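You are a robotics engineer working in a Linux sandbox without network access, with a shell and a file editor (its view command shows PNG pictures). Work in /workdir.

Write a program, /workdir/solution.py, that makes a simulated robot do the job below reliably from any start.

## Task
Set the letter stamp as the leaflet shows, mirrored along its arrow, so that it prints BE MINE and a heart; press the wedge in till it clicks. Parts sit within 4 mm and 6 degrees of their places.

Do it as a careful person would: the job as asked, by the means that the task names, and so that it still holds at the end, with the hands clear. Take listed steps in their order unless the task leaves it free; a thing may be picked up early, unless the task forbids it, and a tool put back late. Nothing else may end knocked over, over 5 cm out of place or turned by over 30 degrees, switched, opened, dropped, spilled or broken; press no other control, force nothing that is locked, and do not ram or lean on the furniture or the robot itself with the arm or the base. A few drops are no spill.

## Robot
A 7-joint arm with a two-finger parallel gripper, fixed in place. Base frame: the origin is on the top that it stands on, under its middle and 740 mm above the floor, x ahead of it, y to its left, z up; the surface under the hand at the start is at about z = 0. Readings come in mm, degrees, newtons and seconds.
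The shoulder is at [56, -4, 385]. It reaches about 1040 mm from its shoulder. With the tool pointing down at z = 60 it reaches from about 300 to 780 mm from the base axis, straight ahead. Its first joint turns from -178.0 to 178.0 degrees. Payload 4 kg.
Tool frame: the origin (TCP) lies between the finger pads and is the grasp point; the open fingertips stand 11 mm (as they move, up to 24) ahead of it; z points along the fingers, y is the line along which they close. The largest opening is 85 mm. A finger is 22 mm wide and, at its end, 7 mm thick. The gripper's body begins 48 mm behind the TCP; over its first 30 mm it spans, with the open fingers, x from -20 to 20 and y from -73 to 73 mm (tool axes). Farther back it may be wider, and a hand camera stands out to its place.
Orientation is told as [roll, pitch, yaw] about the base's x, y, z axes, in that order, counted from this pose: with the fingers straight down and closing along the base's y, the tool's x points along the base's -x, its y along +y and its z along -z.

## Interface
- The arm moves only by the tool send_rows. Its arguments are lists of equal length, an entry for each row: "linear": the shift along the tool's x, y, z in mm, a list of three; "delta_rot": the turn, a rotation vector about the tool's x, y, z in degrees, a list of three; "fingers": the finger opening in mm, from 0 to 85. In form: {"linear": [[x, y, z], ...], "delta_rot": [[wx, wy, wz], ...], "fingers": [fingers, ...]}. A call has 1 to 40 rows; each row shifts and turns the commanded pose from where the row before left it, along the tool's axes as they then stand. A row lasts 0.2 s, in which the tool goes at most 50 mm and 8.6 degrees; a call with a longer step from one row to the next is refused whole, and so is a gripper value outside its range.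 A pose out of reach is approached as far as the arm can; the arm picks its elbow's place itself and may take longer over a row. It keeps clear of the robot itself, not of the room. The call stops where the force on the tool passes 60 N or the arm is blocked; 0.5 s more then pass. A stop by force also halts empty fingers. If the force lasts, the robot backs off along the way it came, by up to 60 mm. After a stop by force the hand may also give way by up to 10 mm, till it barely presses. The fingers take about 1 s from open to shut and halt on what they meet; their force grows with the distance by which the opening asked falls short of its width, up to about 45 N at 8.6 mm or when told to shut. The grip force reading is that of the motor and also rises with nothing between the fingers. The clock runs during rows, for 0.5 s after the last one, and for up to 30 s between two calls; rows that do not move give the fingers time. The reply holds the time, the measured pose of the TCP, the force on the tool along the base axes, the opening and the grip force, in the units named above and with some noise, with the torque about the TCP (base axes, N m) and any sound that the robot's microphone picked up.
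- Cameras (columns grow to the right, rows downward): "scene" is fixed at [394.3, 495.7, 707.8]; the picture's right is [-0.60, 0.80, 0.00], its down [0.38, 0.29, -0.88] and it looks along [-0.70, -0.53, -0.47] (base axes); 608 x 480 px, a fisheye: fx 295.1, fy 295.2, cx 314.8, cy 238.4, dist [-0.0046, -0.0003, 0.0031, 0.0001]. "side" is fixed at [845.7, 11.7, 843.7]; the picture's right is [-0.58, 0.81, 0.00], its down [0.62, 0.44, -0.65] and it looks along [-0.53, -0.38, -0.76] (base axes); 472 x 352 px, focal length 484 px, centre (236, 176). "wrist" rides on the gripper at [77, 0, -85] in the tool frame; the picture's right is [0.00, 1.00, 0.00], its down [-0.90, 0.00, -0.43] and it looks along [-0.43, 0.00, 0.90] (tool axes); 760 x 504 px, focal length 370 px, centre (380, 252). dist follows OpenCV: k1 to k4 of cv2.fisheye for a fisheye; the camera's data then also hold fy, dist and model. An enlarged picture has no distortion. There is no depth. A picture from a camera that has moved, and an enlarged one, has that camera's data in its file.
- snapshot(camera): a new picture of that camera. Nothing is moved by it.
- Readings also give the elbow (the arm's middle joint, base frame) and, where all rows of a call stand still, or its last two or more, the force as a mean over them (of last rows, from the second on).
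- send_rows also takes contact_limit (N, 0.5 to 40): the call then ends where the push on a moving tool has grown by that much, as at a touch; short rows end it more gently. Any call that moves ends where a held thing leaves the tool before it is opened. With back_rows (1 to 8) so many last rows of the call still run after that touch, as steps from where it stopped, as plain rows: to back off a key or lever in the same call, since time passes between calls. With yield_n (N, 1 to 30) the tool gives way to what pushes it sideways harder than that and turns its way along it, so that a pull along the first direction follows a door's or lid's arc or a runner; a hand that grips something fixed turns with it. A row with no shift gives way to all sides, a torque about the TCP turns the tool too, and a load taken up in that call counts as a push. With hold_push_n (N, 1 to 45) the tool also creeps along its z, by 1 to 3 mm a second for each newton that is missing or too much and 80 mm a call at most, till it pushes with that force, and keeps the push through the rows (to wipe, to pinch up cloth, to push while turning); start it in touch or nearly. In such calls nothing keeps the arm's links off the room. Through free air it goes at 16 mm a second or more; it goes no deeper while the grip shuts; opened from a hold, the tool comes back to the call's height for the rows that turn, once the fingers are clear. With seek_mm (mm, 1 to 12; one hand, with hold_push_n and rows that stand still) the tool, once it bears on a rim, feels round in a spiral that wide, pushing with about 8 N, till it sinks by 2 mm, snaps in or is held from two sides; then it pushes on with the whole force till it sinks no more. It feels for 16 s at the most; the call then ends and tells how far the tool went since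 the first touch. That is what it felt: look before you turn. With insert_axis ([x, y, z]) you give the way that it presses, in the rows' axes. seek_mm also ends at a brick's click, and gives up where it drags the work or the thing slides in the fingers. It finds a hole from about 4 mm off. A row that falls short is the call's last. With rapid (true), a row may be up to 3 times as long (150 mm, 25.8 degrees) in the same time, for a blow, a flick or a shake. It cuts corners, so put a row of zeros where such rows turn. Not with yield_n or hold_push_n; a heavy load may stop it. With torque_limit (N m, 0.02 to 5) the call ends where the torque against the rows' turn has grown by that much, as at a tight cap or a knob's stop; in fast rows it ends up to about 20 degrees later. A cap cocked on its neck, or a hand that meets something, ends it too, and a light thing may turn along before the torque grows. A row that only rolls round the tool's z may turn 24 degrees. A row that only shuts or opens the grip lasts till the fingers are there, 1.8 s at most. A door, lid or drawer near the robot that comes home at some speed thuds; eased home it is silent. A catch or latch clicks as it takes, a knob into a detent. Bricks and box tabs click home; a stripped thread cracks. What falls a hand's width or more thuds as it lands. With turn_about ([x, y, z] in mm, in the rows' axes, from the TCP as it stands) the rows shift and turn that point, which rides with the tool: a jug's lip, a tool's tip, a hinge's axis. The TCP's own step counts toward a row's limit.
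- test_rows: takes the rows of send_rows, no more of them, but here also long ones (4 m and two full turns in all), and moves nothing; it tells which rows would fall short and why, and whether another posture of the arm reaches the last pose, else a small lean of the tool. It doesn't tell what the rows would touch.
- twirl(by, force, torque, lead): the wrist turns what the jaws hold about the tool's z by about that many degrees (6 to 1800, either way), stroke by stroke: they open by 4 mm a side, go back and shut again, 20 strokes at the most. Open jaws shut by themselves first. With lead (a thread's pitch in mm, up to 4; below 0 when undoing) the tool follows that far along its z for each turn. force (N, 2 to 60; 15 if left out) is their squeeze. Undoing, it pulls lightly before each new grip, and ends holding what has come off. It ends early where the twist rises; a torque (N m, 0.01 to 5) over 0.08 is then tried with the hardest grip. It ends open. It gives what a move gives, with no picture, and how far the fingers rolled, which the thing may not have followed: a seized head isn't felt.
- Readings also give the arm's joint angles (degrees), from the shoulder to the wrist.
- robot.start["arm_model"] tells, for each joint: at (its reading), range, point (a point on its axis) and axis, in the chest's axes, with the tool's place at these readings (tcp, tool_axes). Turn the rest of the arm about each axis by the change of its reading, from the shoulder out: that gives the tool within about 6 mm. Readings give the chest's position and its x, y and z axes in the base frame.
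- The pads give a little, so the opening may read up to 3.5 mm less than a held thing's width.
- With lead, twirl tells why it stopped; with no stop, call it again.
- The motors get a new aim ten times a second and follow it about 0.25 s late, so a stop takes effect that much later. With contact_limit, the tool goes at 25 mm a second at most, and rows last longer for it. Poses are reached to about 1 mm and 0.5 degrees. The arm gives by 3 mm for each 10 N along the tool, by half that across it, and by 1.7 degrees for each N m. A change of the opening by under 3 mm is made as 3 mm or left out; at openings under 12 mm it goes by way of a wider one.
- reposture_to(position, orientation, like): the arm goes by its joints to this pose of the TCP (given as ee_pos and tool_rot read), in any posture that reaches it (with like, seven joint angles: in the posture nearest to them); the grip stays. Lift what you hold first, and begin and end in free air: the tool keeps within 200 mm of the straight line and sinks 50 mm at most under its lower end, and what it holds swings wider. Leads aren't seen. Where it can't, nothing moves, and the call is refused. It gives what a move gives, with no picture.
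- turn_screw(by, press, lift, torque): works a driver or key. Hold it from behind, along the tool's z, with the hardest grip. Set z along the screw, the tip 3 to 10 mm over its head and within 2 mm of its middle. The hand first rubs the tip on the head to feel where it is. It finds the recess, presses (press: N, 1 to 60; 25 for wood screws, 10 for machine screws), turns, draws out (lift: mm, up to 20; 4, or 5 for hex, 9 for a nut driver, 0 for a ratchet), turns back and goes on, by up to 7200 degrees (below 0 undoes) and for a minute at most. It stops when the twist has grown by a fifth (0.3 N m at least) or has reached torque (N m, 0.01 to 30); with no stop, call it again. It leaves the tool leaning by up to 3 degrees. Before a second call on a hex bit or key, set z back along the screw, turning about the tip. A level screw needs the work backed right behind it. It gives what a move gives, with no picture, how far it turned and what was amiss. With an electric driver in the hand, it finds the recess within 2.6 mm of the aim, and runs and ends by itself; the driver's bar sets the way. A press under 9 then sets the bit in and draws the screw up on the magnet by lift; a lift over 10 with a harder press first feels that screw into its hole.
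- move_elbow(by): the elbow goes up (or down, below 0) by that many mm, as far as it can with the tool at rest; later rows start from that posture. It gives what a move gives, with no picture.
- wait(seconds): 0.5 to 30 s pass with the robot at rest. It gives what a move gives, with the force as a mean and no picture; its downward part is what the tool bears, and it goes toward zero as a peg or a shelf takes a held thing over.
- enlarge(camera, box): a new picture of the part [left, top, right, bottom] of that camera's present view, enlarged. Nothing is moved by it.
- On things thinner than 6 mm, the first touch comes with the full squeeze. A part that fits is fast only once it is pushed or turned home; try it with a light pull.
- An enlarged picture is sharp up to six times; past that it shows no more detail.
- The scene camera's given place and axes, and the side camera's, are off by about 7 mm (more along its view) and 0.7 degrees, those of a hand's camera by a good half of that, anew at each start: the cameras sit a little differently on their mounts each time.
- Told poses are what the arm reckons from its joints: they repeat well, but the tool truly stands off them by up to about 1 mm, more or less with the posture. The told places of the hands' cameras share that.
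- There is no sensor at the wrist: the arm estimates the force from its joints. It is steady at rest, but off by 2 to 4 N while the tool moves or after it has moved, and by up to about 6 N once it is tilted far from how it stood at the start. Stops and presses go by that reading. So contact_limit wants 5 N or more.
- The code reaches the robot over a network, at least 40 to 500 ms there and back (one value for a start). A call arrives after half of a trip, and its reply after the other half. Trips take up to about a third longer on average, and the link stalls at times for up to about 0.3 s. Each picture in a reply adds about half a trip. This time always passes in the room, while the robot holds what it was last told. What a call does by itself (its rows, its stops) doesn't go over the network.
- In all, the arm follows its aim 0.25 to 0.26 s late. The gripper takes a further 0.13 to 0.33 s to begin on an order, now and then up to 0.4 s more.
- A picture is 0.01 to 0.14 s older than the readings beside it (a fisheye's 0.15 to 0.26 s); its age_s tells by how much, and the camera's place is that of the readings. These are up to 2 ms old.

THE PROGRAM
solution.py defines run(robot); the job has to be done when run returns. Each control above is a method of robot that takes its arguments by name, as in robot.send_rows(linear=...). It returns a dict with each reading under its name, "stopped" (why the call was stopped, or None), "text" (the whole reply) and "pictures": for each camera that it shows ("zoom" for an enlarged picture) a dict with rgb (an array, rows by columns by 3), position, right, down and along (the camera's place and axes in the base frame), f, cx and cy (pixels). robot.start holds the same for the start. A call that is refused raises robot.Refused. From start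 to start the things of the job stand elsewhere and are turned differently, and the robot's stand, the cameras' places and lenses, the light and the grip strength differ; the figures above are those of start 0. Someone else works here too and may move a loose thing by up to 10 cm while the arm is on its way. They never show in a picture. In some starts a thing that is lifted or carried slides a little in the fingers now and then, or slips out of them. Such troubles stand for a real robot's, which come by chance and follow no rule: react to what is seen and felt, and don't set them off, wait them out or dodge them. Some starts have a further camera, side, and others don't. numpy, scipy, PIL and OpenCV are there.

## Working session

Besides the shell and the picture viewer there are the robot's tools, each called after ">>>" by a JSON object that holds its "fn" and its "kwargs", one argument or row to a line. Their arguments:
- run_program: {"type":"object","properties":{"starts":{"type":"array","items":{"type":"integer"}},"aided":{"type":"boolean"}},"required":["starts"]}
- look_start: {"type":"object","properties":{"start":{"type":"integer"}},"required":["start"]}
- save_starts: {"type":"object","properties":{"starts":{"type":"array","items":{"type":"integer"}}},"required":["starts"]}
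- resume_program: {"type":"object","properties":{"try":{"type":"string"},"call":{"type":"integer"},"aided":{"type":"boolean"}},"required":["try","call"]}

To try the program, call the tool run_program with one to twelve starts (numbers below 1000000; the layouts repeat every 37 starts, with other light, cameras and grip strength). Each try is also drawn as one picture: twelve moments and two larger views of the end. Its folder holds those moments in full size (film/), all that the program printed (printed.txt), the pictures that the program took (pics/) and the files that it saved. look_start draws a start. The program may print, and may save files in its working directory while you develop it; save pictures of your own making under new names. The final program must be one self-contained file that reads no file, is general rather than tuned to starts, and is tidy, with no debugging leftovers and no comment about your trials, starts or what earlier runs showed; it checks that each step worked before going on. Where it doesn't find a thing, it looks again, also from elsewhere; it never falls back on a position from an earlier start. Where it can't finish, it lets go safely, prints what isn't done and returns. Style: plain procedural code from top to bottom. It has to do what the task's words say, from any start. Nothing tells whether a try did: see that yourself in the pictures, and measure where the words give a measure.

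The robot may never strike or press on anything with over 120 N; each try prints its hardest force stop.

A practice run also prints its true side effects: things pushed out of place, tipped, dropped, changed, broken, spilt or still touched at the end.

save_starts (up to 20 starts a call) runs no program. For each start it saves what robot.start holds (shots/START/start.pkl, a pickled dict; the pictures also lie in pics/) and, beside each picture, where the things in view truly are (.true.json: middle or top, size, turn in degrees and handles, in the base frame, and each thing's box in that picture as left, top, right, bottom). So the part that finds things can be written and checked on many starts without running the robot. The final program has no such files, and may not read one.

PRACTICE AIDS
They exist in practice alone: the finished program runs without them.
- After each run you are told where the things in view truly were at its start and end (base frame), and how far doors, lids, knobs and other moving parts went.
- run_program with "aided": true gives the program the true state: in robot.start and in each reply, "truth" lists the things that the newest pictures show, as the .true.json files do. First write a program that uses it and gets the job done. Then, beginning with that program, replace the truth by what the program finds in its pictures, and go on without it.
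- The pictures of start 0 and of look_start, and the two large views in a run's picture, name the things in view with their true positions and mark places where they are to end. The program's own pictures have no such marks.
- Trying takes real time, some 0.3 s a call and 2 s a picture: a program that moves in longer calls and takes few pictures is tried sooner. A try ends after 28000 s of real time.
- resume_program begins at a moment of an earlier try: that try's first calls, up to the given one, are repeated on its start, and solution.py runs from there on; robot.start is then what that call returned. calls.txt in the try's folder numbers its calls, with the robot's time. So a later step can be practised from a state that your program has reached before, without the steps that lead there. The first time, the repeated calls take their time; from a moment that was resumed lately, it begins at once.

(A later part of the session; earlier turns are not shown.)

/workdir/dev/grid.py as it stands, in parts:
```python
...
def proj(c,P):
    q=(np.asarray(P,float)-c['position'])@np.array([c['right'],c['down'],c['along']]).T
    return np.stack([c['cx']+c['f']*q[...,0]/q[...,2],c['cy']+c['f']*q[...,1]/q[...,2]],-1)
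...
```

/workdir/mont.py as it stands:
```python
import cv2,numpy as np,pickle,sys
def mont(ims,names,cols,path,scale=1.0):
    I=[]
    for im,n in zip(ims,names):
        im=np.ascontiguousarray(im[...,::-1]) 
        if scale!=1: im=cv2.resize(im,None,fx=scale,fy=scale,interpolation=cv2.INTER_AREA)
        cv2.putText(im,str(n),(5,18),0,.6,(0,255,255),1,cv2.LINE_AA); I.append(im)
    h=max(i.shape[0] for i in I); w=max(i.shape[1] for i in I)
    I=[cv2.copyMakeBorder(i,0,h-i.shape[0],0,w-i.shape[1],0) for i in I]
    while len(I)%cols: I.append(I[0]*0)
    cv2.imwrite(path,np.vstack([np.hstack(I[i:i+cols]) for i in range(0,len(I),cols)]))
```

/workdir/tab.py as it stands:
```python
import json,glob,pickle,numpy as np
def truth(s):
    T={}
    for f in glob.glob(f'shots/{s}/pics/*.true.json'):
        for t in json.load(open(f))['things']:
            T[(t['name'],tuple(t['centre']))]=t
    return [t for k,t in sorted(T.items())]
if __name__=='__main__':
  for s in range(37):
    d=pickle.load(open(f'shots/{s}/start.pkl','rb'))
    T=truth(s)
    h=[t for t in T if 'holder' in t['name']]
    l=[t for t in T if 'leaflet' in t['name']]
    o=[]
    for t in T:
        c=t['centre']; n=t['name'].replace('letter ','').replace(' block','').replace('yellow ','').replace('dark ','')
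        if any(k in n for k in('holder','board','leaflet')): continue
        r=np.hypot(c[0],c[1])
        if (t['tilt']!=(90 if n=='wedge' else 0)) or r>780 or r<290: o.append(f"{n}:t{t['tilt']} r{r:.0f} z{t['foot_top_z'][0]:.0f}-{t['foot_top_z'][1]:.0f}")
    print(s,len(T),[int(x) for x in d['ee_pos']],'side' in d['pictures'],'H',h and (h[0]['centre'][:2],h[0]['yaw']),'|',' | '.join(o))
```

View /workdir/pics/a.png

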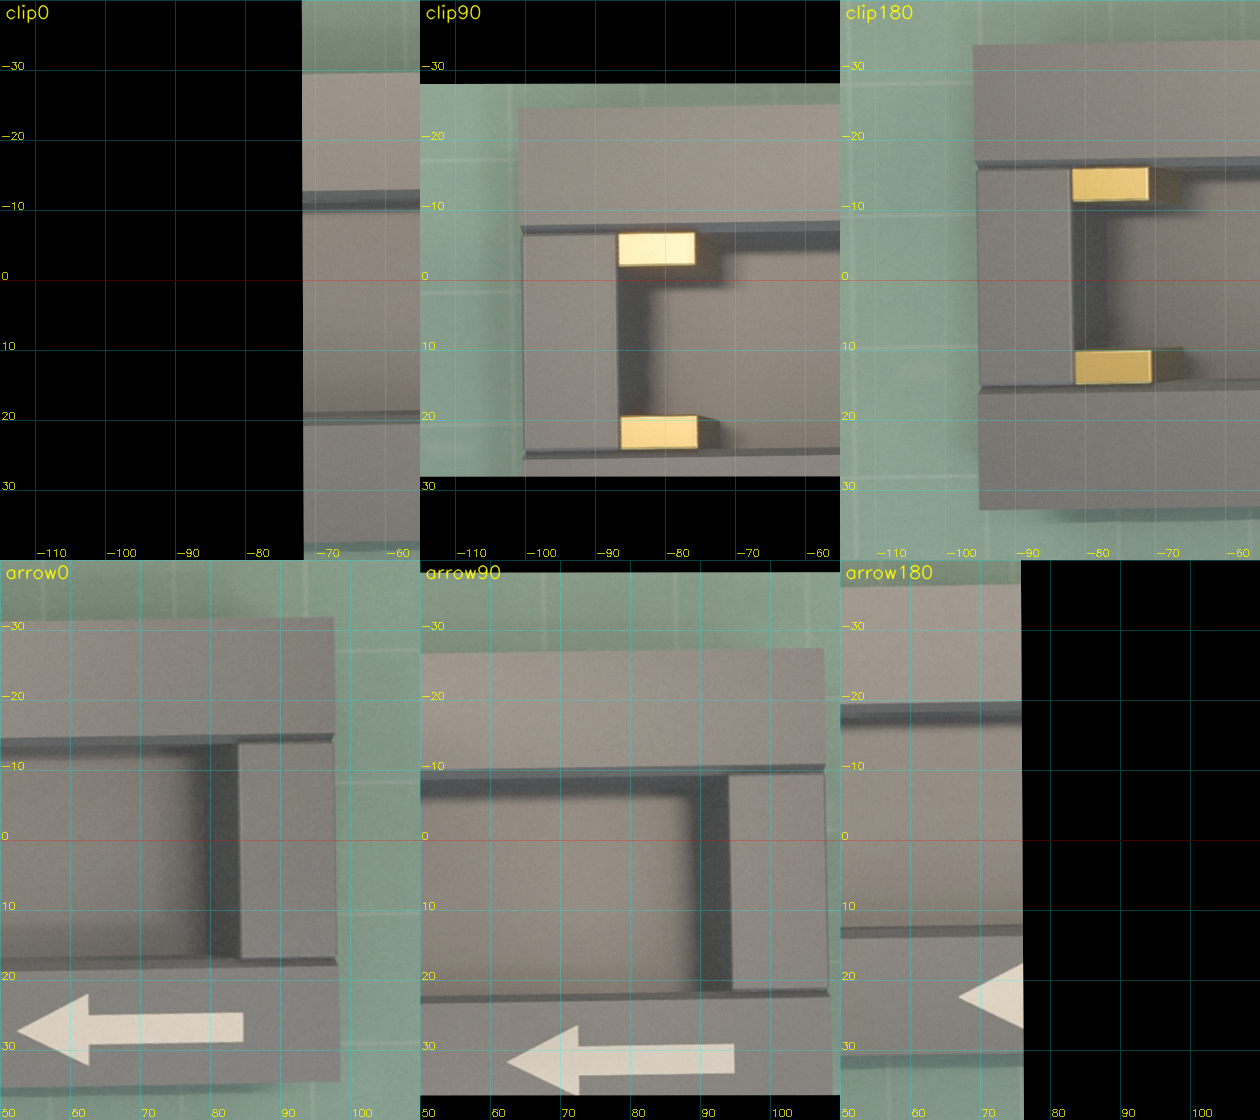

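```bash
cd /workdir; cat > t1.py <<'E'
from mont import *
from dev.grid import *
from tab import truth
def pr(c,P):
    if 'dist' not in c: return proj(c,P)
    q=(np.asarray(P,float)-c['position'])@np.array([c['right'],c['down'],c['along']]).T
    r=np.hypot(q[...,0],q[...,1]);th=np.arctan2(r,q[...,2]);k=c['dist'];td=th*(1+k[0]*th**2+k[1]*th**4+k[2]*th**6+k[3]*th**8)
    return np.stack([c['cx']+c['f']*q[...,0]*td/r,c['cy']+c['f']*q[...,1]*td/r],-1)
def line(im,c,a,b,col,s=2):
    P=np.linspace(a,b,30); cv2.polylines(im,[(pr(c,P)*s).astype(np.int32)],False,col,1,cv2.LINE_AA)
I=[];N=[]
for s,cam in ((30,'side'),(27,'side'),(25,'side'),(12,'scene'),(14,'scene'),(18,'scene')):
    d=pickle.load(open(f'shots/{s}/start.pkl','rb')); c=d['pictures'][cam]; k=1.3 if cam=='side' else 1.0
    im=cv2.resize(c['rgb'],None,fx=k,fy=k,interpolation=cv2.INTER_CUBIC)
    x0,x1,y,z=-190,140,100,100
    Q=[[x0,-y,z],[x1,-y,z],[x1,y,z],[x0,y,z]]
    for i in range(4): line(im,c,Q[i],Q[i-1],(255,255,0),k)
    T=truth(s);h=[t for t in T if 'holder' in t['name']]
    if not h: T=None
    else:
        h=h[0];a=np.radians(h['yaw']);R=np.array([[np.cos(a),-np.sin(a),0],[np.sin(a),np.cos(a),0],[0,0,1]]);o=np.r_[h['centre'][:2],0]
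        W=lambda p:o+R@p
        line(im,c,W([-600,365,0]),W([600,365,0]),(255,0,0),k)
        line(im,c,W([-600,140,760]),W([600,140,760]),(255,0,255),k)
        l=[t for t in T if 'leaflet' in t['name']]
        if l:
            lo=np.r_[l[0]['centre'][:2],0];Q=[lo+R@p for p in ([-210,-96,0],[210,-96,0],[210,38,265],[-210,38,265])]
            for i in range(4): line(im,c,Q[i],Q[i-1],(0,255,0),k)
    I.append(im);N.append(s)
mont(I,N,3,'pics/a.png')
E
python3 t1.py
```

```text
(no output)
```

View /workdir/pics/a.png

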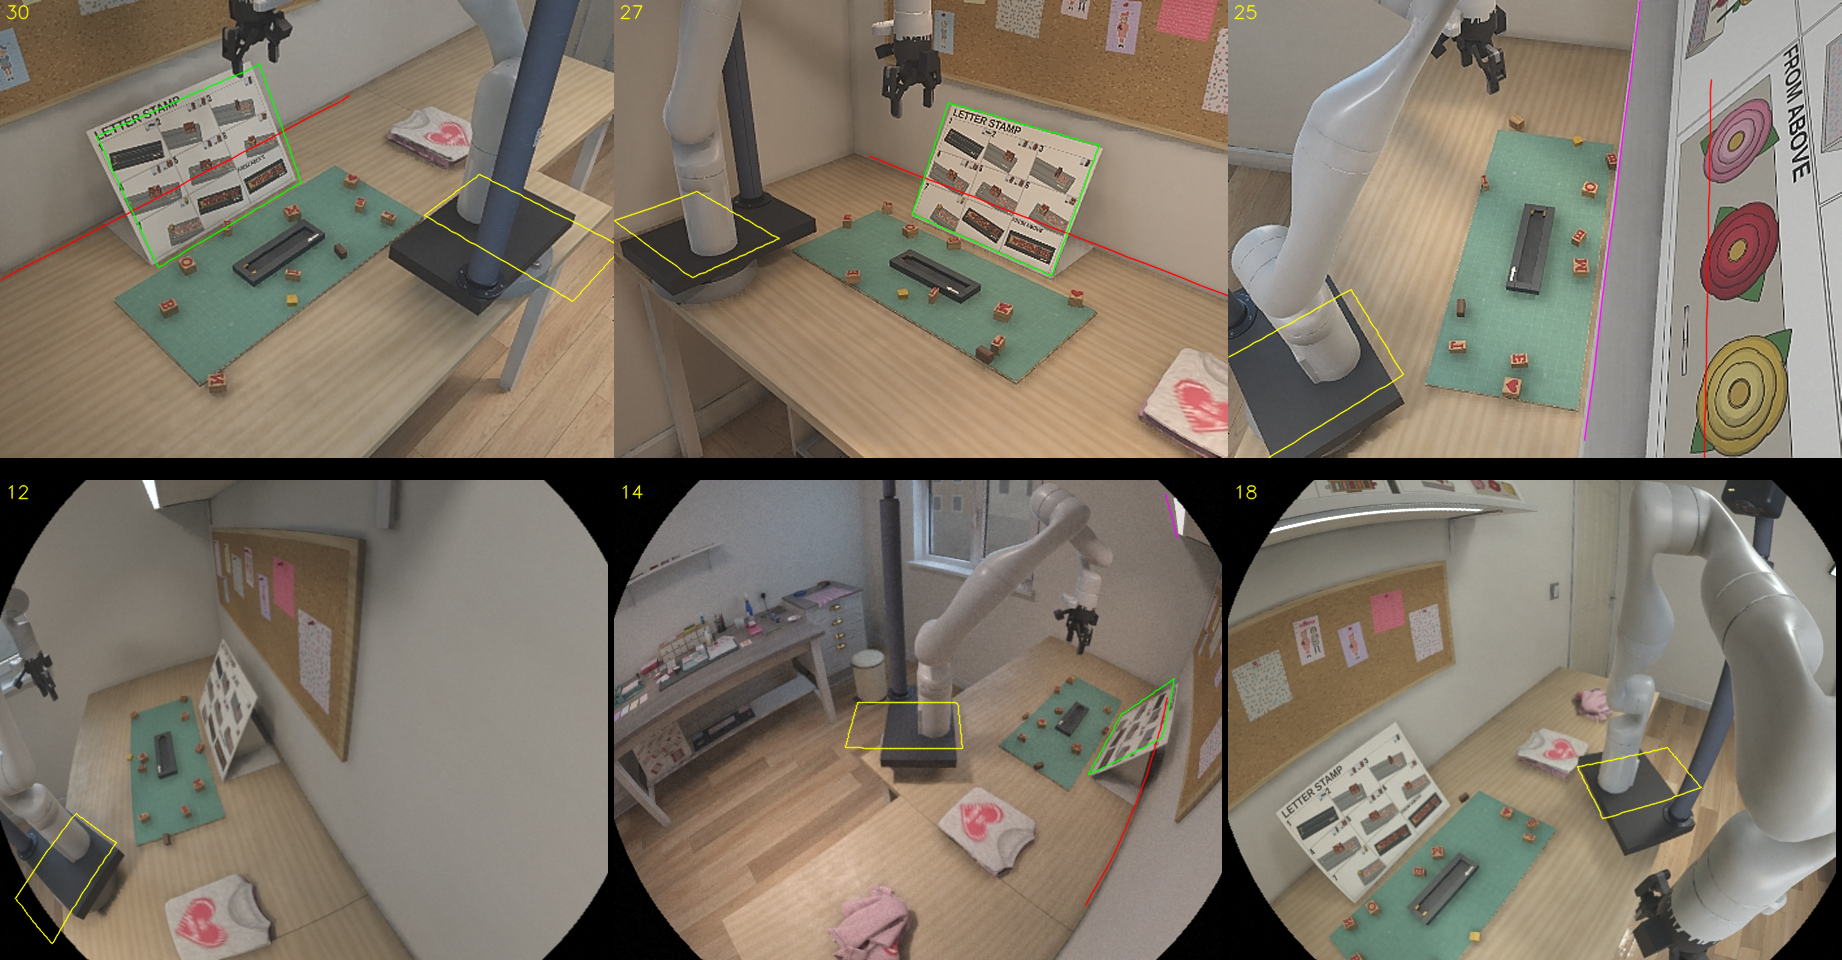

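```bash
cd /workdir; python3 - <<'E'
import pickle,numpy as np
def bp(s,uv,z):
    c=pickle.load(open(f'shots/{s}/start.pkl','rb'))['pictures']['side']
    d=c['along']+c['right']*(uv[0]/1.3-c['cx'])/c['f']+c['down']*(uv[1]/1.3-c['cy'])/c['f']
    return np.round(c['position']+d*(z-c['position'][2])/d[2])
for z in (100,85,70):
  print(z,[bp(30,p,z) for p in ((480,175),(575,216),(478,302),(390,245),(482,287))])
  print(z,[bp(27,(p[0]-614,p[1]),z) for p in ((620,245),(668,291),(815,218),(772,196),(750,201))])
  print(z,[bp(25,(p[0]-1228,p[1]),z) for p in ((1403,402),)])
E
```

```text
100 [array([138., -99., 100.]), array([ -79., -119.,  100.]), array([-73., 222., 100.]), array([132., 220., 100.]), array([-57., 186., 100.])]
100 [array([ -80., -138.,  100.]), array([ 147., -152.,  100.]), array([123., 209., 100.]), array([-38., 209., 100.]), array([-54., 158., 100.])]
100 [array([ 117., -141.,  100.])]
85 [array([ 148., -117.,   85.]), array([ -73., -139.,   85.]), array([-67., 209.,  85.]), array([142., 206.,  85.]), array([-51., 172.,  85.])]
85 [array([-107., -130.,   85.]), array([ 124., -144.,   85.]), array([101., 225.,  85.]), array([-64., 225.,  85.]), array([-80., 174.,  85.])]
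85 [array([ 118., -135.,   85.])]
70 [array([ 157., -136.,   70.]), array([ -68., -158.,   70.]), array([-61., 196.,  70.]), array([151., 193.,  70.]), array([-45., 159.,  70.])]
70 [array([-134., -121.,   70.]), array([ 102., -135.,   70.]), array([ 78., 242.,  70.]), array([-90., 242.,  70.]), array([-107.,  189.,   70.])]
70 [array([ 118., -128.,   70.])]
```

```bash
cd /workdir; cat > dev/core0.py <<'E'
import numpy as np,cv2
from scipy.spatial.transform import Rotation
from scipy.ndimage import gaussian_filter1d
def frame(R=np.eye(3),p=(0,0,0)):
    T=np.eye(4);T[:3,:3]=R;T[:3,3]=p;return T
def unit(v): return v/np.maximum(np.linalg.norm(v,axis=-1,keepdims=True),1e-9)
def apply(T,P): return np.asarray(P,float)@T[:3,:3].T+T[:3,3]
def mk(p):
    R=Rotation.from_matrix(np.array([p['right'],p['down'],p['along']]).T).as_matrix()
    return dict(told=frame(R,p['position']),f=p['f'],c=np.array([p['cx'],p['cy']])-.5,log=np.log(cv2.GaussianBlur(p['rgb'].astype(np.float32),(0,0),.8)+8),rgb=p['rgb'])
def project(v,cam,P):
    q=(P-cam[:3,3])@cam[:3,:3]; return q[...,:2]/q[...,2:]*v['f']+v['c']
def edges(segs,step=2):
    P=[];T=[];N=[];I=[]
    for i,(a,b,n1,n2) in enumerate(segs):
        a=np.array(a,float);b=np.array(b,float);n=max(2,int(np.linalg.norm(b-a)/step))
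        for t in (np.arange(n)+.5)/n: P.append(a+(b-a)*(.5+(t-.5)*.85));T.append(unit(b-a));N.append([n1,n2]);I.append(i)
    return dict(P=np.array(P),T=np.array(T),N=np.array(N,float),I=np.array(I))
def prism(prof,hy):
    S=[];n=len(prof);nr=[]
    for i in range(n):
        d=np.subtract(prof[(i+1)%n],prof[i]);nr.append(unit(np.array([d[1],0,-d[0]],float)))
    for i in range(n):
        (x,z),(x2,z2)=prof[i],prof[(i+1)%n]
        S.append(([x,-hy,z],[x,hy,z],nr[i-1],nr[i]))
        for s in (-1,1): S.append(([x,s*hy,z],[x2,s*hy,z2],nr[i],[0,s,0]))
    return S
def flat(poly,z): return [((*poly[i-1],z),(*poly[i],z),(0,0,1),(0,0,1)) for i in range(len(poly))]
def measure(m,v,T,M,reach):
    cam=v['told']@M;P=apply(T,m['P']);D=m['T']@T[:3,:3].T;ray=unit(P-cam[:3,3])
    vis=((m['N']@T[:3,:3].T*ray[:,None]).sum(-1)<-.12).any(1)
    n=unit(np.cross(ray,D));px=np.linalg.norm(P-cam[:3,3],axis=1).mean()/v['f']
    k=int(reach/px)+4;s=np.arange(-k,k+1)*px
    Q=P[:,None,None]+n[:,None,None]*s[None,:,None,None]+D[:,None,None]*np.linspace(-.8,.8,5)[None,None,:,None]
    uv=project(v,cam,Q).astype(np.float32);H,W=v['log'].shape[:2]
    vis&=((uv>1)&(uv<[W-2,H-2])).all((1,2,3))
    pr=cv2.remap(v['log'],uv.reshape(len(P),-1,2),None,cv2.INTER_LINEAR).reshape(len(P),len(s),5,3).mean(2)
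    sg=max(1,reach/px/8);g=np.linalg.norm(gaussian_filter1d(pr,sg,axis=1,order=1,mode='nearest'),axis=2)*sg*2.5
    pk=(g[:,1:-1]>=g[:,:-2])&(g[:,1:-1]>=g[:,2:]);i=np.argmax(pk*np.minimum(g[:,1:-1],.25)*np.exp(-(s[1:-1]/reach)**2),1)+1;r=np.arange(len(P))
    a,b,c=g[r,i-1],g[r,i],g[r,i+1];off=s[i]+px*np.clip(.5*(a-c)/np.minimum(a-2*b+c,-1e-9),-1,1)
    w=np.clip(b/.2,0,1)*vis*(b>.05)
    return P,n,off,w,cam
def step(T,d,c): 
    R=Rotation.from_rotvec(d[3:]).as_matrix();return frame(R@T[:3,:3],T[:3,3]+d[:3])
def align(m,V,T,M,reaches,pT,pM):
    for reach in reaches:
        A=[];B=[];Wt=[]
        for v in V:
            P,n,off,w,cam=measure(m,v,T,M,reach);R=cam[:3,:3]
            A.append(np.c_[n,np.cross(P-T[:3,3],n),-n@R,-np.cross(P-cam[:3,3],n)@R]);B.append(off);Wt.append(w)
        A=np.vstack(A);B=np.concatenate(B);Wt=np.concatenate(Wt);d=np.zeros(12)
        for it in range(6):
            w=Wt/(1+((B-A@d)/(reach*(.6 if it<2 else .25)))**2)**2
            d=np.linalg.solve(A.T@(A*w[:,None])+np.diag(np.r_[pT,pM]),A.T@(w*B))
        T=step(T,d[:6],None);M=M@frame(Rotation.from_rotvec(d[9:]).as_matrix(),d[6:9])
    return T,M,np.sqrt((w*(B-A@d)**2).sum()/w.sum())
E
cat > t2.py <<'E'
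from dev.core0 import *
import pickle
from tab import truth
np.set_printoptions(precision=2,suppress=True,linewidth=200)
def holder(L=103.6,Wd=33.2,top=25):
    S=prism([(-L,8),(L,8),(L,top),(-L,top)],Wd)
    S+=flat([(89.6,-26.9),(89.6,-22.9),(67.6,-22.9),(67.6,-19.9),(57.6,-24.9),(67.6,-29.9),(67.6,-26.9)],top+.2)
    for s in (-1,1): S+=flat([(-89.4,s*10.5),(-78.4,s*10.5),(-78.4,s*15.3),(-89.4,s*15.3)],top)
    return S
res={}
for s in (21,34):
    o=pickle.load(open(f'runs/007_start{s}/out.pkl','rb'))
    h=[t for t in o['truth'] if 'holder' in t['name']][0]
    T=frame(Rotation.from_euler('z',h['yaw'],degrees=True).as_matrix(),h['centre'][:2]+[0]);M=np.eye(4)
    S=holder();m=edges(S,3)
    V=[mk(o[k]) for k in o if k.startswith('all')]
    T,M,e=align(m,V,T,M,[12,12,8,8,5,3,2,1,1],[1e-3,1e-3,1e9,1e12,1e12,1],[1e-3]*3+[1]*3)
    print(s,T[:3,3],np.degrees(np.arctan2(T[1,0],T[0,0])),h['centre'],'M',M[:3,3],np.degrees(Rotation.from_matrix(M[:3,:3]).as_rotvec()),e)
    res[s]=(T,M)
    rows={}
    for v in V:
        T2,_,e=align(m,[v],T,M,[1.5,1,.7,.5],[1e-3]*3+[1]*3,[1e12]*6); D=np.linalg.inv(T)@T2
        print('  ',apply(D,[0,0,25])-[0,0,25],np.degrees(Rotation.from_matrix(D[:3,:3]).as_rotvec()),round(e,3))
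        P,n,off,w,_=measure(m,v,T2,M,1.0)
        for i in range(len(S)):
            k=(m['I']==i)&(w>.5)
            if k.sum()>1: rows.setdefault(i,[]).append((*(n[k].mean(0)@T2[:3,:3]),np.median(off[k])))
    if s==21:
      for i,r in sorted(rows.items()):
        r=np.array(r);d=np.linalg.solve(r[:,:3].T@r[:,:3]+.02*np.eye(3),r[:,:3].T@r[:,3]);print(i,np.array(S[i][0]),np.array(S[i][1]),len(r),d)
pickle.dump(res,open('cal.pkl','wb'))
E
python3 t2.py
```

```text
21 [526.72 138.42  -0.  ] -131.65392753945508 [528.0, 139.0, 17.0] M [0.08 3.59 3.85] [-0.5   1.29 -2.11] 0.1132765689124605
   [ 0.29  0.08 -0.54] [0.39 0.1  0.03] 0.04
   [-0.54 -0.27  0.44] [-0.54 -0.21  0.04] 0.044
   [ 0.61  0.09 -0.19] [0.33 0.52 0.01] 0.03
   [-0.19 -0.44  0.2 ] [ 0.16 -0.37  0.01] 0.043
   [-0.08  0.06 -0.09] [-0.48 -0.03  0.03] 0.04
   [ 0.4  -0.05 -0.53] [ 0.08  0.64 -0.12] 0.051
   [-0.2  -0.08  0.52] [ 1.15 -0.45  0.03] 0.04
1 [-103.6  -33.2    8. ] [103.6 -33.2   8. ] 2 [ 0.    0.15 -0.05]
2 [-103.6   33.2    8. ] [103.6  33.2   8. ] 1 [-0.   -0.05  0.01]
6 [103.6 -33.2  25. ] [103.6  33.2  25. ] 6 [ 0.06  0.   -0.11]
7 [103.6 -33.2  25. ] [-103.6  -33.2   25. ] 7 [ 0.    0.   -0.04]
8 [103.6  33.2  25. ] [-103.6   33.2   25. ] 7 [ 0. -0. -0.]
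9 [-103.6  -33.2   25. ] [-103.6   33.2   25. ] 6 [0.06 0.   0.14]
10 [-103.6  -33.2   25. ] [-103.6  -33.2    8. ] 1 [ 0.03  0.15 -0.  ]
12 [ 67.6 -26.9  25.2] [ 89.6 -26.9  25.2] 5 [-0.   -0.4   0.25]
13 [ 89.6 -26.9  25.2] [ 89.6 -22.9  25.2] 5 [0.14 0.   0.27]
14 [ 89.6 -22.9  25.2] [ 67.6 -22.9  25.2] 5 [0.   0.01 0.22]
15 [ 67.6 -22.9  25.2] [ 67.6 -19.9  25.2] 6 [0.06 0.   0.41]
16 [ 67.6 -19.9  25.2] [ 57.6 -24.9  25.2] 7 [-0.01  0.02  0.03]
17 [ 57.6 -24.9  25.2] [ 67.6 -29.9  25.2] 7 [-0.18 -0.36  0.22]
18 [ 67.6 -29.9  25.2] [ 67.6 -26.9  25.2] 5 [ 0.06 -0.    0.33]
19 [-89.4 -15.3  25. ] [-89.4 -10.5  25. ] 5 [-0.34 -0.    0.22]
20 [-89.4 -10.5  25. ] [-78.4 -10.5  25. ] 5 [-0.    0.   -0.17]
21 [-78.4 -10.5  25. ] [-78.4 -15.3  25. ] 5 [-0.73 -0.   -1.13]
22 [-78.4 -15.3  25. ] [-89.4 -15.3  25. ] 5 [ 0.   -0.1   0.31]
23 [-89.4  15.3  25. ] [-89.4  10.5  25. ] 6 [-0.    0.    0.87]
24 [-89.4  10.5  25. ] [-78.4  10.5  25. ] 6 [ 0.   -0.08  0.21]
25 [-78.4  10.5  25. ] [-78.4  15.3  25. ] 6 [-0.34  0.   -0.31]
26 [-78.4  15.3  25. ] [-89.4  15.3  25. ] 6 [-0.    0.06 -0.06]
34 [492.42 104.31  -0.  ] -134.5370642873315 [492.0, 103.0, 17.0] M [-0.85 -0.86 -6.81] [-0.02  0.2  -0.48] 0.09147640241564844
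   [ 0.42  0.07 -0.2 ] [-0.16  0.2   0.  ] 0.035
   [ 0.16  0.08 -0.33] [ 0.21 -0.   -0.01] 0.041
   [ 0.34 -0.04 -0.08] [0.33 0.09 0.  ] 0.033
   [-0.44  0.08 -0.51] [ 0.18 -0.18 -0.  ] 0.039
   [-0.6   0.06 -0.27] [-0.07 -0.35  0.01] 0.042
   [ 0.18  0.   -0.45] [-0.66  0.36 -0.11] 0.053
   [-0.29 -0.12  0.62] [ 1.29 -0.07 -0.02] 0.04
```

```bash
cd /workdir; cat > t3.py <<'E'
from dev.core0 import *
import pickle
from scipy.optimize import least_squares
np.set_printoptions(precision=2,suppress=True,linewidth=200)
P0=dict(W=33.2,top=25,bot=8,az=25.4,ax0=89.6,ax1=67.6,ax2=57.6,ay=-25.1,aw=2.1,ah=5.1,c0=-89.4,c1=-78.6,ci=10.5,co=15.3,cz=25,rail=16.7,e0=-89.6,e1=89.6,ez=25)
def holder(p,L=103.7):
    S=prism([(-L,p['bot']),(L,p['bot']),(L,p['top']),(-L,p['top'])],p['W']);y=p['ay']
    S+=flat([(p['ax0'],y-p['aw']),(p['ax0'],y+p['aw']),(p['ax1'],y+p['aw']),(p['ax1'],y+p['ah']),(p['ax2'],y),(p['ax1'],y-p['ah']),(p['ax1'],y-p['aw'])],p['az'])
    for s in (-1,1):
        S+=flat([(p['c0'],s*p['ci']),(p['c1'],s*p['ci']),(p['c1'],s*p['co']),(p['c0'],s*p['co'])],p['cz'])
        S+=flat([(-100,s*p['rail']),(100,s*p['rail'])],p['top'])[:1]
    S+=flat([(p['e0'],-9),(p['e0'],9)],p['ez'])[:1]+flat([(p['e1'],-14),(p['e1'],14)],p['ez'])[:1]
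    return S
cal=pickle.load(open('cal.pkl','rb'))
G=[]
for s in (21,34):
    o=pickle.load(open(f'runs/007_start{s}/out.pkl','rb'));T,M=cal[s]
    for k in o:
        if k.startswith('all'): G.append([[mk(o[n+k[3:]]) for n in ('all','clip','arrow')],T.copy(),M])
p=dict(P0);keys=[k for k in p if k!='top']
base=edges(holder(P0),1.5); cnt=np.bincount(base['I'])
def model(p):
    S=holder(p);P=[]
    for (a,b,_,_),n in zip(S,cnt):
        t=(np.arange(n)+.5)/n;P.append(np.array(a)+np.outer(.5+(t-.5)*.85,np.subtract(b,a)))
    return dict(base,P=np.vstack(P))
for reach in (1.5,1,.8,.6,.5,.4,.4):
    m=model(p);dP=[(model({**p,k:p[k]+1})['P']-m['P']) for k in keys];A=[];B=[];Wt=[]
    for gi,(V,T,M) in enumerate(G):
        for v in V:
            P,n,off,w,_=measure(m,v,T,M,reach);J=np.zeros((len(P),len(keys)+6*len(G)))
            for j,d in enumerate(dP): J[:,j]=((d@T[:3,:3].T)*n).sum(1)
            J[:,len(keys)+6*gi:len(keys)+6*gi+6]=np.c_[n,np.cross(P-T[:3,3],n)];k=w>0;A.append(J[k]);B.append(off[k]);Wt.append(w[k])
    A=np.vstack(A);B=np.concatenate(B);Wt=np.concatenate(Wt);d=np.zeros(A.shape[1])
    for it in range(5):
        w=Wt/(1+((B-A@d)/(reach*.4))**2)**2;d=np.linalg.solve(A.T@(A*w[:,None])+.01*np.eye(len(d)),A.T@(w*B))
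    for j,k in enumerate(keys):p[k]+=d[j]
    for gi,g in enumerate(G): g[1]=step(g[1],d[len(keys)+6*gi:][:6],None)
    print(np.sqrt((w*(B-A@d)**2).sum()/w.sum()))
print({k:round(float(v),2) for k,v in p.items()})
for gi,(V,T,M) in enumerate(G):
    D=np.linalg.inv(cal[21 if gi<7 else 34][0])@T;print(apply(D,[0,0,25])-[0,0,25],np.degrees(Rotation.from_matrix(D[:3,:3]).as_rotvec()))
pickle.dump([np.linalg.inv(V[0]['told']@M)@T for V,T,M in G],open('rel.pkl','wb'))
# mount from relative poses
for s,gs in ((21,G[:7]),(34,G[7:])):
    def res(x,pri):
        M=frame(Rotation.from_rotvec(x[3:6]).as_matrix(),x[:3]);H=frame(Rotation.from_euler('z',x[9]).as_matrix(),x[6:9]);r=[]
        for V,T,M0 in gs:
            D=np.linalg.inv(H)@V[0]['told']@M@np.linalg.inv(V[0]['told']@M0)@T
            r+=[*(apply(D,[0,0,25])-[0,0,25])/.3,*np.degrees(Rotation.from_matrix(D[:3,:3]).as_rotvec())/[.3,.2,.1]]
        return np.r_[r,x[:3]/4,np.degrees(x[3:6])/pri,x[8]/.5]
    T=cal[s][0]
    for pri in (.4,10):
        r=least_squares(res,np.r_[np.zeros(6),T[:3,3],np.arctan2(T[1,0],T[0,0])],args=(pri,));x=r.x
        print(s,pri,x[:3],np.degrees(x[3:6]),x[6:9],np.degrees(x[9]),r.cost)
    print(r.fun[:42].reshape(7,6)*[.3,.3,.3,.3,.2,.1])
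E
python3 t3.py
```

```text
0.08097331793229942
0.06575213956684209
0.06013988655275172
0.05416602507986241
0.05073835933847095
0.04667190179524324
0.04661263110373331
{'W': 33.17, 'top': 25.0, 'bot': 8.94, 'az': 25.4, 'ax0': 89.81, 'ax1': 67.74, 'ax2': 57.24, 'ay': -25.07, 'aw': 2.14, 'ah': 5.24, 'c0': -89.77, 'c1': -78.9, 'ci': 10.59, 'co': 15.35, 'cz': 24.96, 'rail': 16.59, 'e0': -90.25, 'e1': 89.95, 'ez': 24.53}
[-0.12  0.01 -0.17] [0.69 0.06 0.03]
[-0.34 -0.28  0.3 ] [-0.28 -0.09  0.08]
[0.28 0.06 0.09] [0.19 0.51 0.02]
[-0.22 -0.39 -0.02] [ 0.48 -0.34  0.03]
[0.23 0.01 0.07] [-0.18  0.01  0.03]
[ 0.26  0.03 -0.23] [ 0.21  0.34 -0.01]
[-0.03 -0.08  0.08] [ 0.11 -0.36  0.02]
[0.06 0.   0.02] [0.24 0.16 0.01]
[-0.14 -0.09  0.27] [-0.13  0.12  0.04]
[ 0.02 -0.04  0.21] [-0.03  0.06  0.01]
[-0.06 -0.06  0.01] [-0.13 -0.23 -0.01]
[-0.09  0.04 -0.03] [ 0.04 -0.15 -0.  ]
[0.01 0.2  0.11] [-0.19 -0.04 -0.01]
[-0.18 -0.08  0.21] [ 0.18 -0.02 -0.02]
21 0.4 [3.06 3.67 4.15] [-0.49 -0.17  0.08] [526.69 138.45  -0.19] -134.23624477169665 7.779548707268464
21 10 [3.55 3.58 4.13] [-0.52 -0.42  0.46] [526.7  138.45  -0.19] -134.6912826462566 6.656591812972994
[[ 0.    0.11 -0.21  0.29  0.05  0.  ]
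 [-0.13 -0.22  0.29  0.02  0.15  0.05]
 [ 0.25  0.26  0.04  0.2   0.09 -0.01]
 [-0.25 -0.2  -0.03  0.22 -0.05 -0.  ]
 [ 0.1   0.07  0.03  0.24  0.03  0.  ]
 [ 0.07  0.09 -0.24 -0.07  0.09 -0.04]
 [-0.04 -0.12  0.05  0.1   0.06 -0.  ]]
34 0.4 [-0.15 -1.55 -6.69] [-0.14 -0.06 -0.11] [492.47 104.35  -0.19] -134.98489766733286 3.66773251176147
34 10 [-0.33 -1.57 -6.7 ] [-0.15  0.02 -0.25] [492.47 104.35  -0.19] -134.82100761502724 3.5236944349129526
[[ 0.12  0.05 -0.11  0.18  0.02  0.01]
 [-0.05 -0.02  0.15 -0.03  0.03  0.03]
 [ 0.04 -0.05  0.08  0.1   0.    0.01]
 [-0.07 -0.04 -0.1  -0.05 -0.13 -0.02]
 [-0.02 -0.   -0.16  0.1  -0.02 -0.  ]
 [ 0.05  0.12 -0.   -0.29  0.04 -0.02]
 [-0.07 -0.07  0.08  0.05  0.04 -0.02]]
```

```bash
cd /workdir; cat > t4.py <<'E'
from dev.core0 import *
import pickle
from mont import mont
np.set_printoptions(precision=2,suppress=True,linewidth=200)
MS={21:frame(Rotation.from_rotvec(np.radians([-.5,-.3,.3])).as_matrix(),[3.3,3.63,4.15]),34:frame(Rotation.from_rotvec(np.radians([-.14,-.04,-.13])).as_matrix(),[-.2,-1.55,-6.7])}
out={};I=[];N=[]
for s in (21,34):
    o=pickle.load(open(f'runs/007_start{s}/out.pkl','rb'));M=MS[s];seen=set()
    for t in o['truth']:
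        n=t['name']
        if 'block' not in n or n in seen: continue
        seen.add(n);V=[mk(o[k]) for k in o if k[:-1]==n]
        w=t['size'][0]/2;hz=t['size'][2]/2
        T=frame(Rotation.from_euler('z',t['yaw'],degrees=True).as_matrix(),t['centre'])
        m=edges(prism([(-w,-hz),(w,-hz),(w,10),(-w,10)],15),1.5)
        for v in V:
            l=v['log'];red=(l[...,0]-2*l[...,1]+l[...,2])>.45
            v['soft']=cv2.GaussianBlur(red.astype(np.float32),(0,0),1);v['lum']=l[...,0].copy()
            v['log']=np.log(cv2.inpaint(v['rgb'],cv2.dilate(red.astype(np.uint8),np.ones((5,5))),3,cv2.INPAINT_TELEA).astype(np.float32)+8)
            v['log']=cv2.GaussianBlur(v['log'],(0,0),1)
        T,_,e=align(m,V,T,M,[2.5,2,1.5,1,.7],[1e-3]*3+[1,1,1],[1e12]*6)
        Ts=[align(m,[v],T,M,[.8,.6,.4],[1e-3]*3+[10,10,10],[1e12]*6)[0] for v in V]
        X,Y=np.meshgrid(np.arange(-17,17,.05),np.arange(17,-17,-.05));best=[]
        def rect(v,T,z,key):
            uv=project(v,v['told']@M,apply(T,np.dstack([X,Y,X*0+z]))).astype(np.float32);return cv2.remap(v[key],uv,None,cv2.INTER_LINEAR)
        R=np.min([rect(v,T2,12,'soft') for v,T2 in zip(V,Ts)],0)
        print(s,n,T[:3,3]-t['centre'],np.degrees(Rotation.from_matrix(T[:3,:3]).as_euler('xyz'))-[0,0,t['yaw']],round(e,2))
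        if 'spacer' in n: continue
        out.setdefault(n,[]).append(R)
        ims=[rect(v,T2,12,'rgb') for v,T2 in zip(V,Ts)]
        I.append(np.mean(ims,0).astype(np.uint8));N.append(n)
pickle.dump(out,open('glyph.pkl','wb'))
mont(I,N,8,'pics/a.png',.33)
E
python3 t4.py
```

```text
21 letter b block [-1.38  0.2   0.38] [0.36 0.36 0.51] 0.08
21 letter e block [-0.95 -0.29 -0.87] [ 0.52  0.37 -0.28] 0.09
21 dark spacer block [-1.02 -0.17 -1.  ] [0.36 1.82 0.32] 0.08
21 letter m block [-1.44 -0.74 -0.75] [-0.5   0.52  0.2 ] 0.11
21 letter i block [-1.2   0.26  0.2 ] [ 0.17 -0.32  0.76] 0.08
21 letter n block [-1.29  0.2  -0.56] [-0.29 -0.73  0.59] 0.09
21 heart block [-1.   -0.35 -1.26] [0.39 1.07 0.22] 0.09
21 letter l block [-1.59 -0.53 -0.63] [-0.42 -0.53  0.49] 0.09
21 letter o block [-0.42 -0.11  0.1 ] [-0.42  1.48  0.38] 0.07
34 letter b block [ 0.14  1.34 -0.43] [0.43 0.01 0.04] 0.08
34 letter e block [-0.28  0.9   0.3 ] [0.61 2.14 0.02] 0.09
34 dark spacer block [ 0.19  1.43 -0.23] [ 0.03 -1.   -0.27] 0.09
34 letter m block [ 0.06  0.81 -0.13] [-0.58 -0.44  0.11] 0.08
34 letter i block [ 0.06  1.32 -0.26] [0.69 0.42 0.13] 0.07
34 letter n block [ 0.16  1.35 -0.21] [-0.2  -0.36 -0.25] 0.08
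34 heart block [ 0.76  1.33 -0.31] [-0.54  0.13  0.49] 0.08
34 letter l block [ 0.55  0.56 -0.16] [-0.3  -0.7   0.01] 0.08
34 letter o block [ 0.21  1.55 -0.22] [-0.11 -0.28  0.2 ] 0.08
```

View /workdir/pics/a.png

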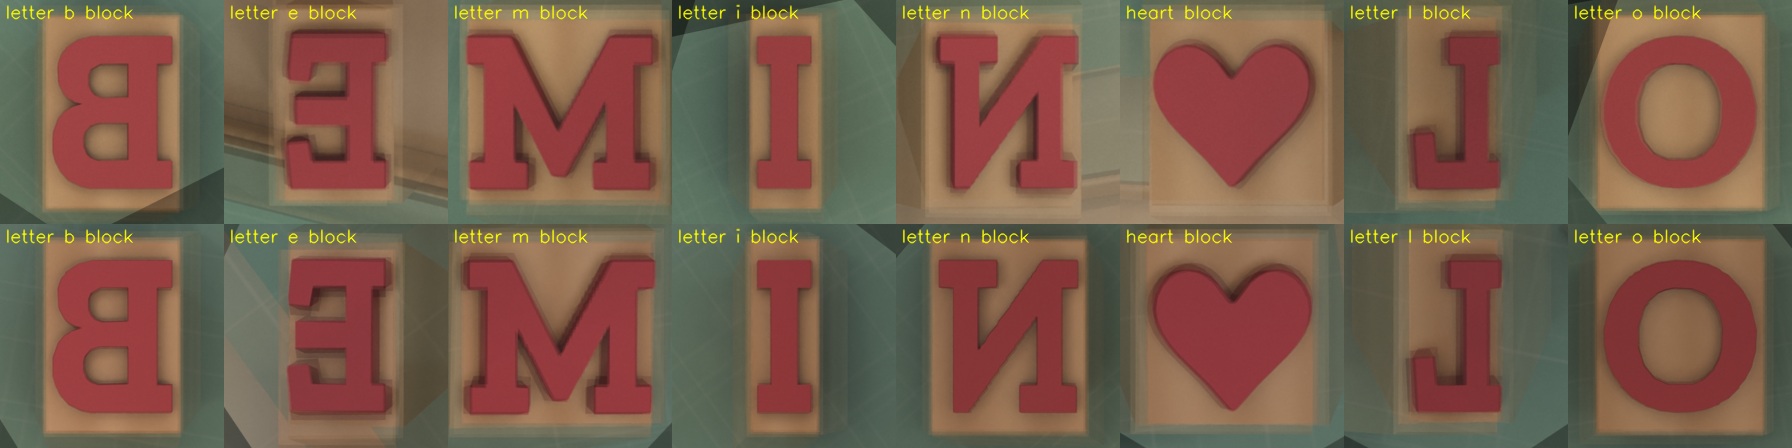

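```bash
cd /workdir; cat > t5.py <<'E'
from dev.core0 import *
import pickle
from mont import mont
G=pickle.load(open('glyph.pkl','rb'));I=[]
for n,Rs in G.items():
    m=(np.mean(Rs,0)>.6).astype(np.uint8);m=cv2.morphologyEx(m,cv2.MORPH_OPEN,np.ones((5,5)))
    cs,_=cv2.findContours(m,cv2.RETR_CCOMP,cv2.CHAIN_APPROX_NONE);im=np.dstack([m*120]*3).copy();P=[]
    for c in cs:
        if cv2.contourArea(c)<500: continue
        a=cv2.approxPolyDP(c,4.5 if n[-7] in 'bot' else 7,True);cv2.polylines(im,[a],True,(255,255,0),2)
        P.append([(round(float(x*.05-17),1),round(float(17-y*.05),1)) for x,y in a[:,0]])
    A=np.vstack(P);print(n,A.min(0),A.max(0),P);I.append(im)
np.set_printoptions(precision=2,suppress=True,linewidth=200)
from scipy.optimize import minimize
MS={21:frame(Rotation.from_rotvec(np.radians([-.5,-.3,.3])).as_matrix(),[3.3,3.63,4.15]),34:frame(Rotation.from_rotvec(np.radians([-.14,-.04,-.13])).as_matrix(),[-.2,-1.55,-6.7])}
o=pickle.load(open(f'runs/007_start34/out.pkl','rb'));M=MS[34];V=[mk(o[k]) for k in o if 'wedge' in k]
t=[t for t in o['truth'] if 'wedge' in t['name']][0];print(t)
def wedge(a,b,k,k2): return prism([(-a,-11),(b,-11),(6,k),(6,11),(-6,11),(-6,k2)],10)
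best=[]
for yaw in (0,90,180,270):
    T=frame(Rotation.from_euler('yz',[90,t['yaw']+yaw],degrees=True).as_matrix(),t['centre'])
    m=edges(wedge(4,4,0,0),1.5);T,_,e=align(m,V,T,M,[2.5,2,1.5,1,.7,.5],[1e-3]*3+[1,1,1],[1e12]*6)
    sc=sum((lambda r:(r[3]*(abs(r[2])<.25)).sum())(measure(m,v,T,M,.5)) for v in V);best.append((sc,T));print(yaw,sc,e)
T=max(best,key=lambda b:b[0])[1];print(T)
I=[]
for v in V:
    T2=align(m,[v],T,M,[.8,.6,.4],[1e-3]*3+[10,10,10],[1e12]*6)[0]
    P,n,off,w,cam=measure(m,v,T2,M,1.2);im=v['rgb'].copy()
    for u in project(v,cam,P[w>0]): cv2.circle(im,tuple(int(x*16) for x in u),24,(255,0,0),-1,cv2.LINE_AA,4)
    I.append(cv2.resize(im[90:410,220:540],None,fx=1.8,fy=1.8))
mont(I,'abc',3,'pics/a.png')
E
python3 t5.py
```

```text
letter b block [ -8.9 -11.4] [ 9.  11.4] [[(-6.8, 9.8), (-8.1, 7.4), (-8.1, 4.8), (-7.1, 2.8), (-5.1, 1.1), (-6.4, 0.6), (-7.8, -0.6), (-8.9, -3.2), (-8.9, -5.9), (-7.8, -8.8), (-6.4, -10.3), (-3.4, -11.4), (8.9, -11.4), (9.0, -7.6), (7.0, -7.4), (6.7, -6.6), (6.8, 7.2), (8.9, 7.5), (8.9, 11.3), (-3.1, 11.4), (-4.9, 10.9)], [(-4.1, -3.0), (-3.2, -1.9), (-2.2, -1.6), (2.2, -1.6), (2.4, -7.1), (-1.9, -7.4), (-3.2, -7.0), (-4.3, -5.2)], [(-3.3, 6.4), (-1.6, 7.4), (2.2, 7.3), (2.5, 6.3), (2.4, 2.4), (-1.3, 2.1), (-2.5, 2.5), (-3.6, 4.1)]]
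letter e block [ -7.2 -11.3] [ 7.5 11.8] [[(7.1, 11.8), (-6.6, 11.5), (-6.9, 5.0), (-4.3, 4.8), (-2.8, 7.7), (1.1, 7.7), (1.6, 7.2), (1.8, 2.8), (1.4, 2.2), (-5.9, 2.2), (-6.1, -1.3), (-5.3, -1.8), (1.2, -1.9), (1.8, -6.9), (1.0, -7.4), (-3.3, -7.2), (-4.3, -4.4), (-7.2, -4.6), (-6.7, -11.2), (7.3, -11.3), (7.4, -7.5), (5.6, -6.9), (5.5, 5.5), (6.0, 7.5), (7.5, 8.0)]]
letter m block [-13.9 -11.5] [14.  11.6] [[(14.0, 11.4), (8.6, 11.6), (7.2, 11.2), (-0.2, -2.4), (-6.9, 11.0), (-7.7, 11.6), (-13.8, 11.4), (-13.9, 7.5), (-11.3, 6.9), (-11.2, 3.2), (-11.3, -5.8), (-11.9, -7.2), (-13.6, -7.7), (-13.6, -11.5), (-4.9, -11.4), (-4.9, -7.8), (-6.8, -6.8), (-6.8, 0.3), (-5.9, -0.5), (-1.4, -9.2), (0.1, -9.7), (1.1, -9.4), (6.0, 0.1), (7.0, 1.0), (7.2, -5.8), (6.6, -7.2), (5.2, -7.6), (5.2, -11.5), (13.4, -11.5), (13.6, -7.6), (12.0, -7.2), (11.4, -5.9), (11.3, 6.3), (11.8, 7.3), (13.9, 7.5)]]
letter i block [ -3.9 -11.4] [ 4.  11.4] [[(3.8, 11.4), (-3.9, 11.2), (-3.9, 7.7), (-2.1, 7.3), (-1.9, -6.9), (-2.3, -7.5), (-3.9, -7.7), (-3.7, -11.4), (4.0, -11.2), (4.0, -7.7), (1.9, -7.0), (2.0, 7.0), (4.0, 7.6)]]
letter n block [-10.4 -11.4] [10.2 11.4] [[(-10.3, 11.3), (-10.4, 7.8), (-8.4, 7.0), (-8.2, -11.4), (-5.9, -11.2), (4.2, 2.4), (4.4, -6.9), (1.9, -7.5), (1.9, -11.2), (9.8, -11.3), (9.9, -7.8), (7.9, -7.0), (8.0, 7.2), (10.2, 7.7), (10.2, 11.2), (5.3, 11.4), (-4.3, -1.6), (-4.5, 7.0), (-1.8, 7.7), (-1.8, 11.3)]]
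heart block [-11.8 -11. ] [11.8 10.1] [[(-9.0, 9.5), (-10.3, 8.4), (-11.5, 6.3), (-11.8, 3.5), (-11.3, 1.8), (-8.7, -2.4), (-0.6, -10.8), (0.4, -11.0), (8.4, -2.8), (10.5, -0.1), (11.4, 1.8), (11.8, 3.9), (11.3, 7.0), (8.9, 9.6), (7.4, 10.1), (6.2, 10.1), (3.5, 9.1), (-0.1, 5.5), (-3.1, 8.7), (-4.7, 9.7), (-6.8, 10.1)]]
letter l block [ -6.4 -11.2] [ 6.4 11.3] [[(-1.0, 11.3), (-1.1, 7.6), (1.2, 6.9), (1.2, -7.0), (-2.8, -7.4), (-3.2, -6.9), (-3.5, -3.2), (-6.4, -3.4), (-6.0, -11.1), (6.1, -11.2), (6.4, -7.6), (4.7, -7.0), (4.8, 6.9), (6.4, 7.6), (6.3, 11.2)]]
letter o block [-11.4 -11.4] [11.3 11.4] [[(-3.4, 11.1), (-6.9, 9.5), (-9.2, 7.2), (-10.1, 5.8), (-11.4, 0.9), (-11.4, -1.2), (-10.9, -3.9), (-8.8, -7.7), (-7.4, -9.1), (-5.2, -10.4), (-1.0, -11.4), (3.7, -10.9), (7.4, -9.0), (9.6, -6.4), (10.6, -4.6), (11.3, -0.8), (11.3, 1.3), (10.6, 4.5), (9.0, 7.3), (7.1, 9.2), (5.2, 10.3), (1.9, 11.3), (-1.1, 11.4)], [(-2.9, 7.0), (-1.2, 7.4), (2.4, 7.1), (4.6, 5.8), (5.9, 3.8), (6.5, 1.3), (6.2, -2.9), (5.2, -5.0), (3.3, -6.8), (1.9, -7.3), (-2.2, -7.2), (-4.3, -6.3), (-6.2, -4.0), (-6.9, -1.2), (-6.7, 2.3), (-5.3, 5.4)]]
{'name': 'yellow wedge', 'centre': [421.0, 255.0, 6.0], 'size': [12.0, 20.0, 22.0], 'yaw': 124.0, 'tilt': 80, 'foot_top_z': [-2.0, 14.0]}
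0 135.351 0.08543648327354648
90 109.501526 0.057659264669085955
180 214.4281 0.07340494023921623
270 134.82596 0.06574908212235281
[[  0.09   0.82   0.57 420.94]
 [ -0.15   0.58  -0.8  256.11]
 [ -0.98  -0.01   0.18   6.16]
 [  0.     0.     0.     1.  ]]
```

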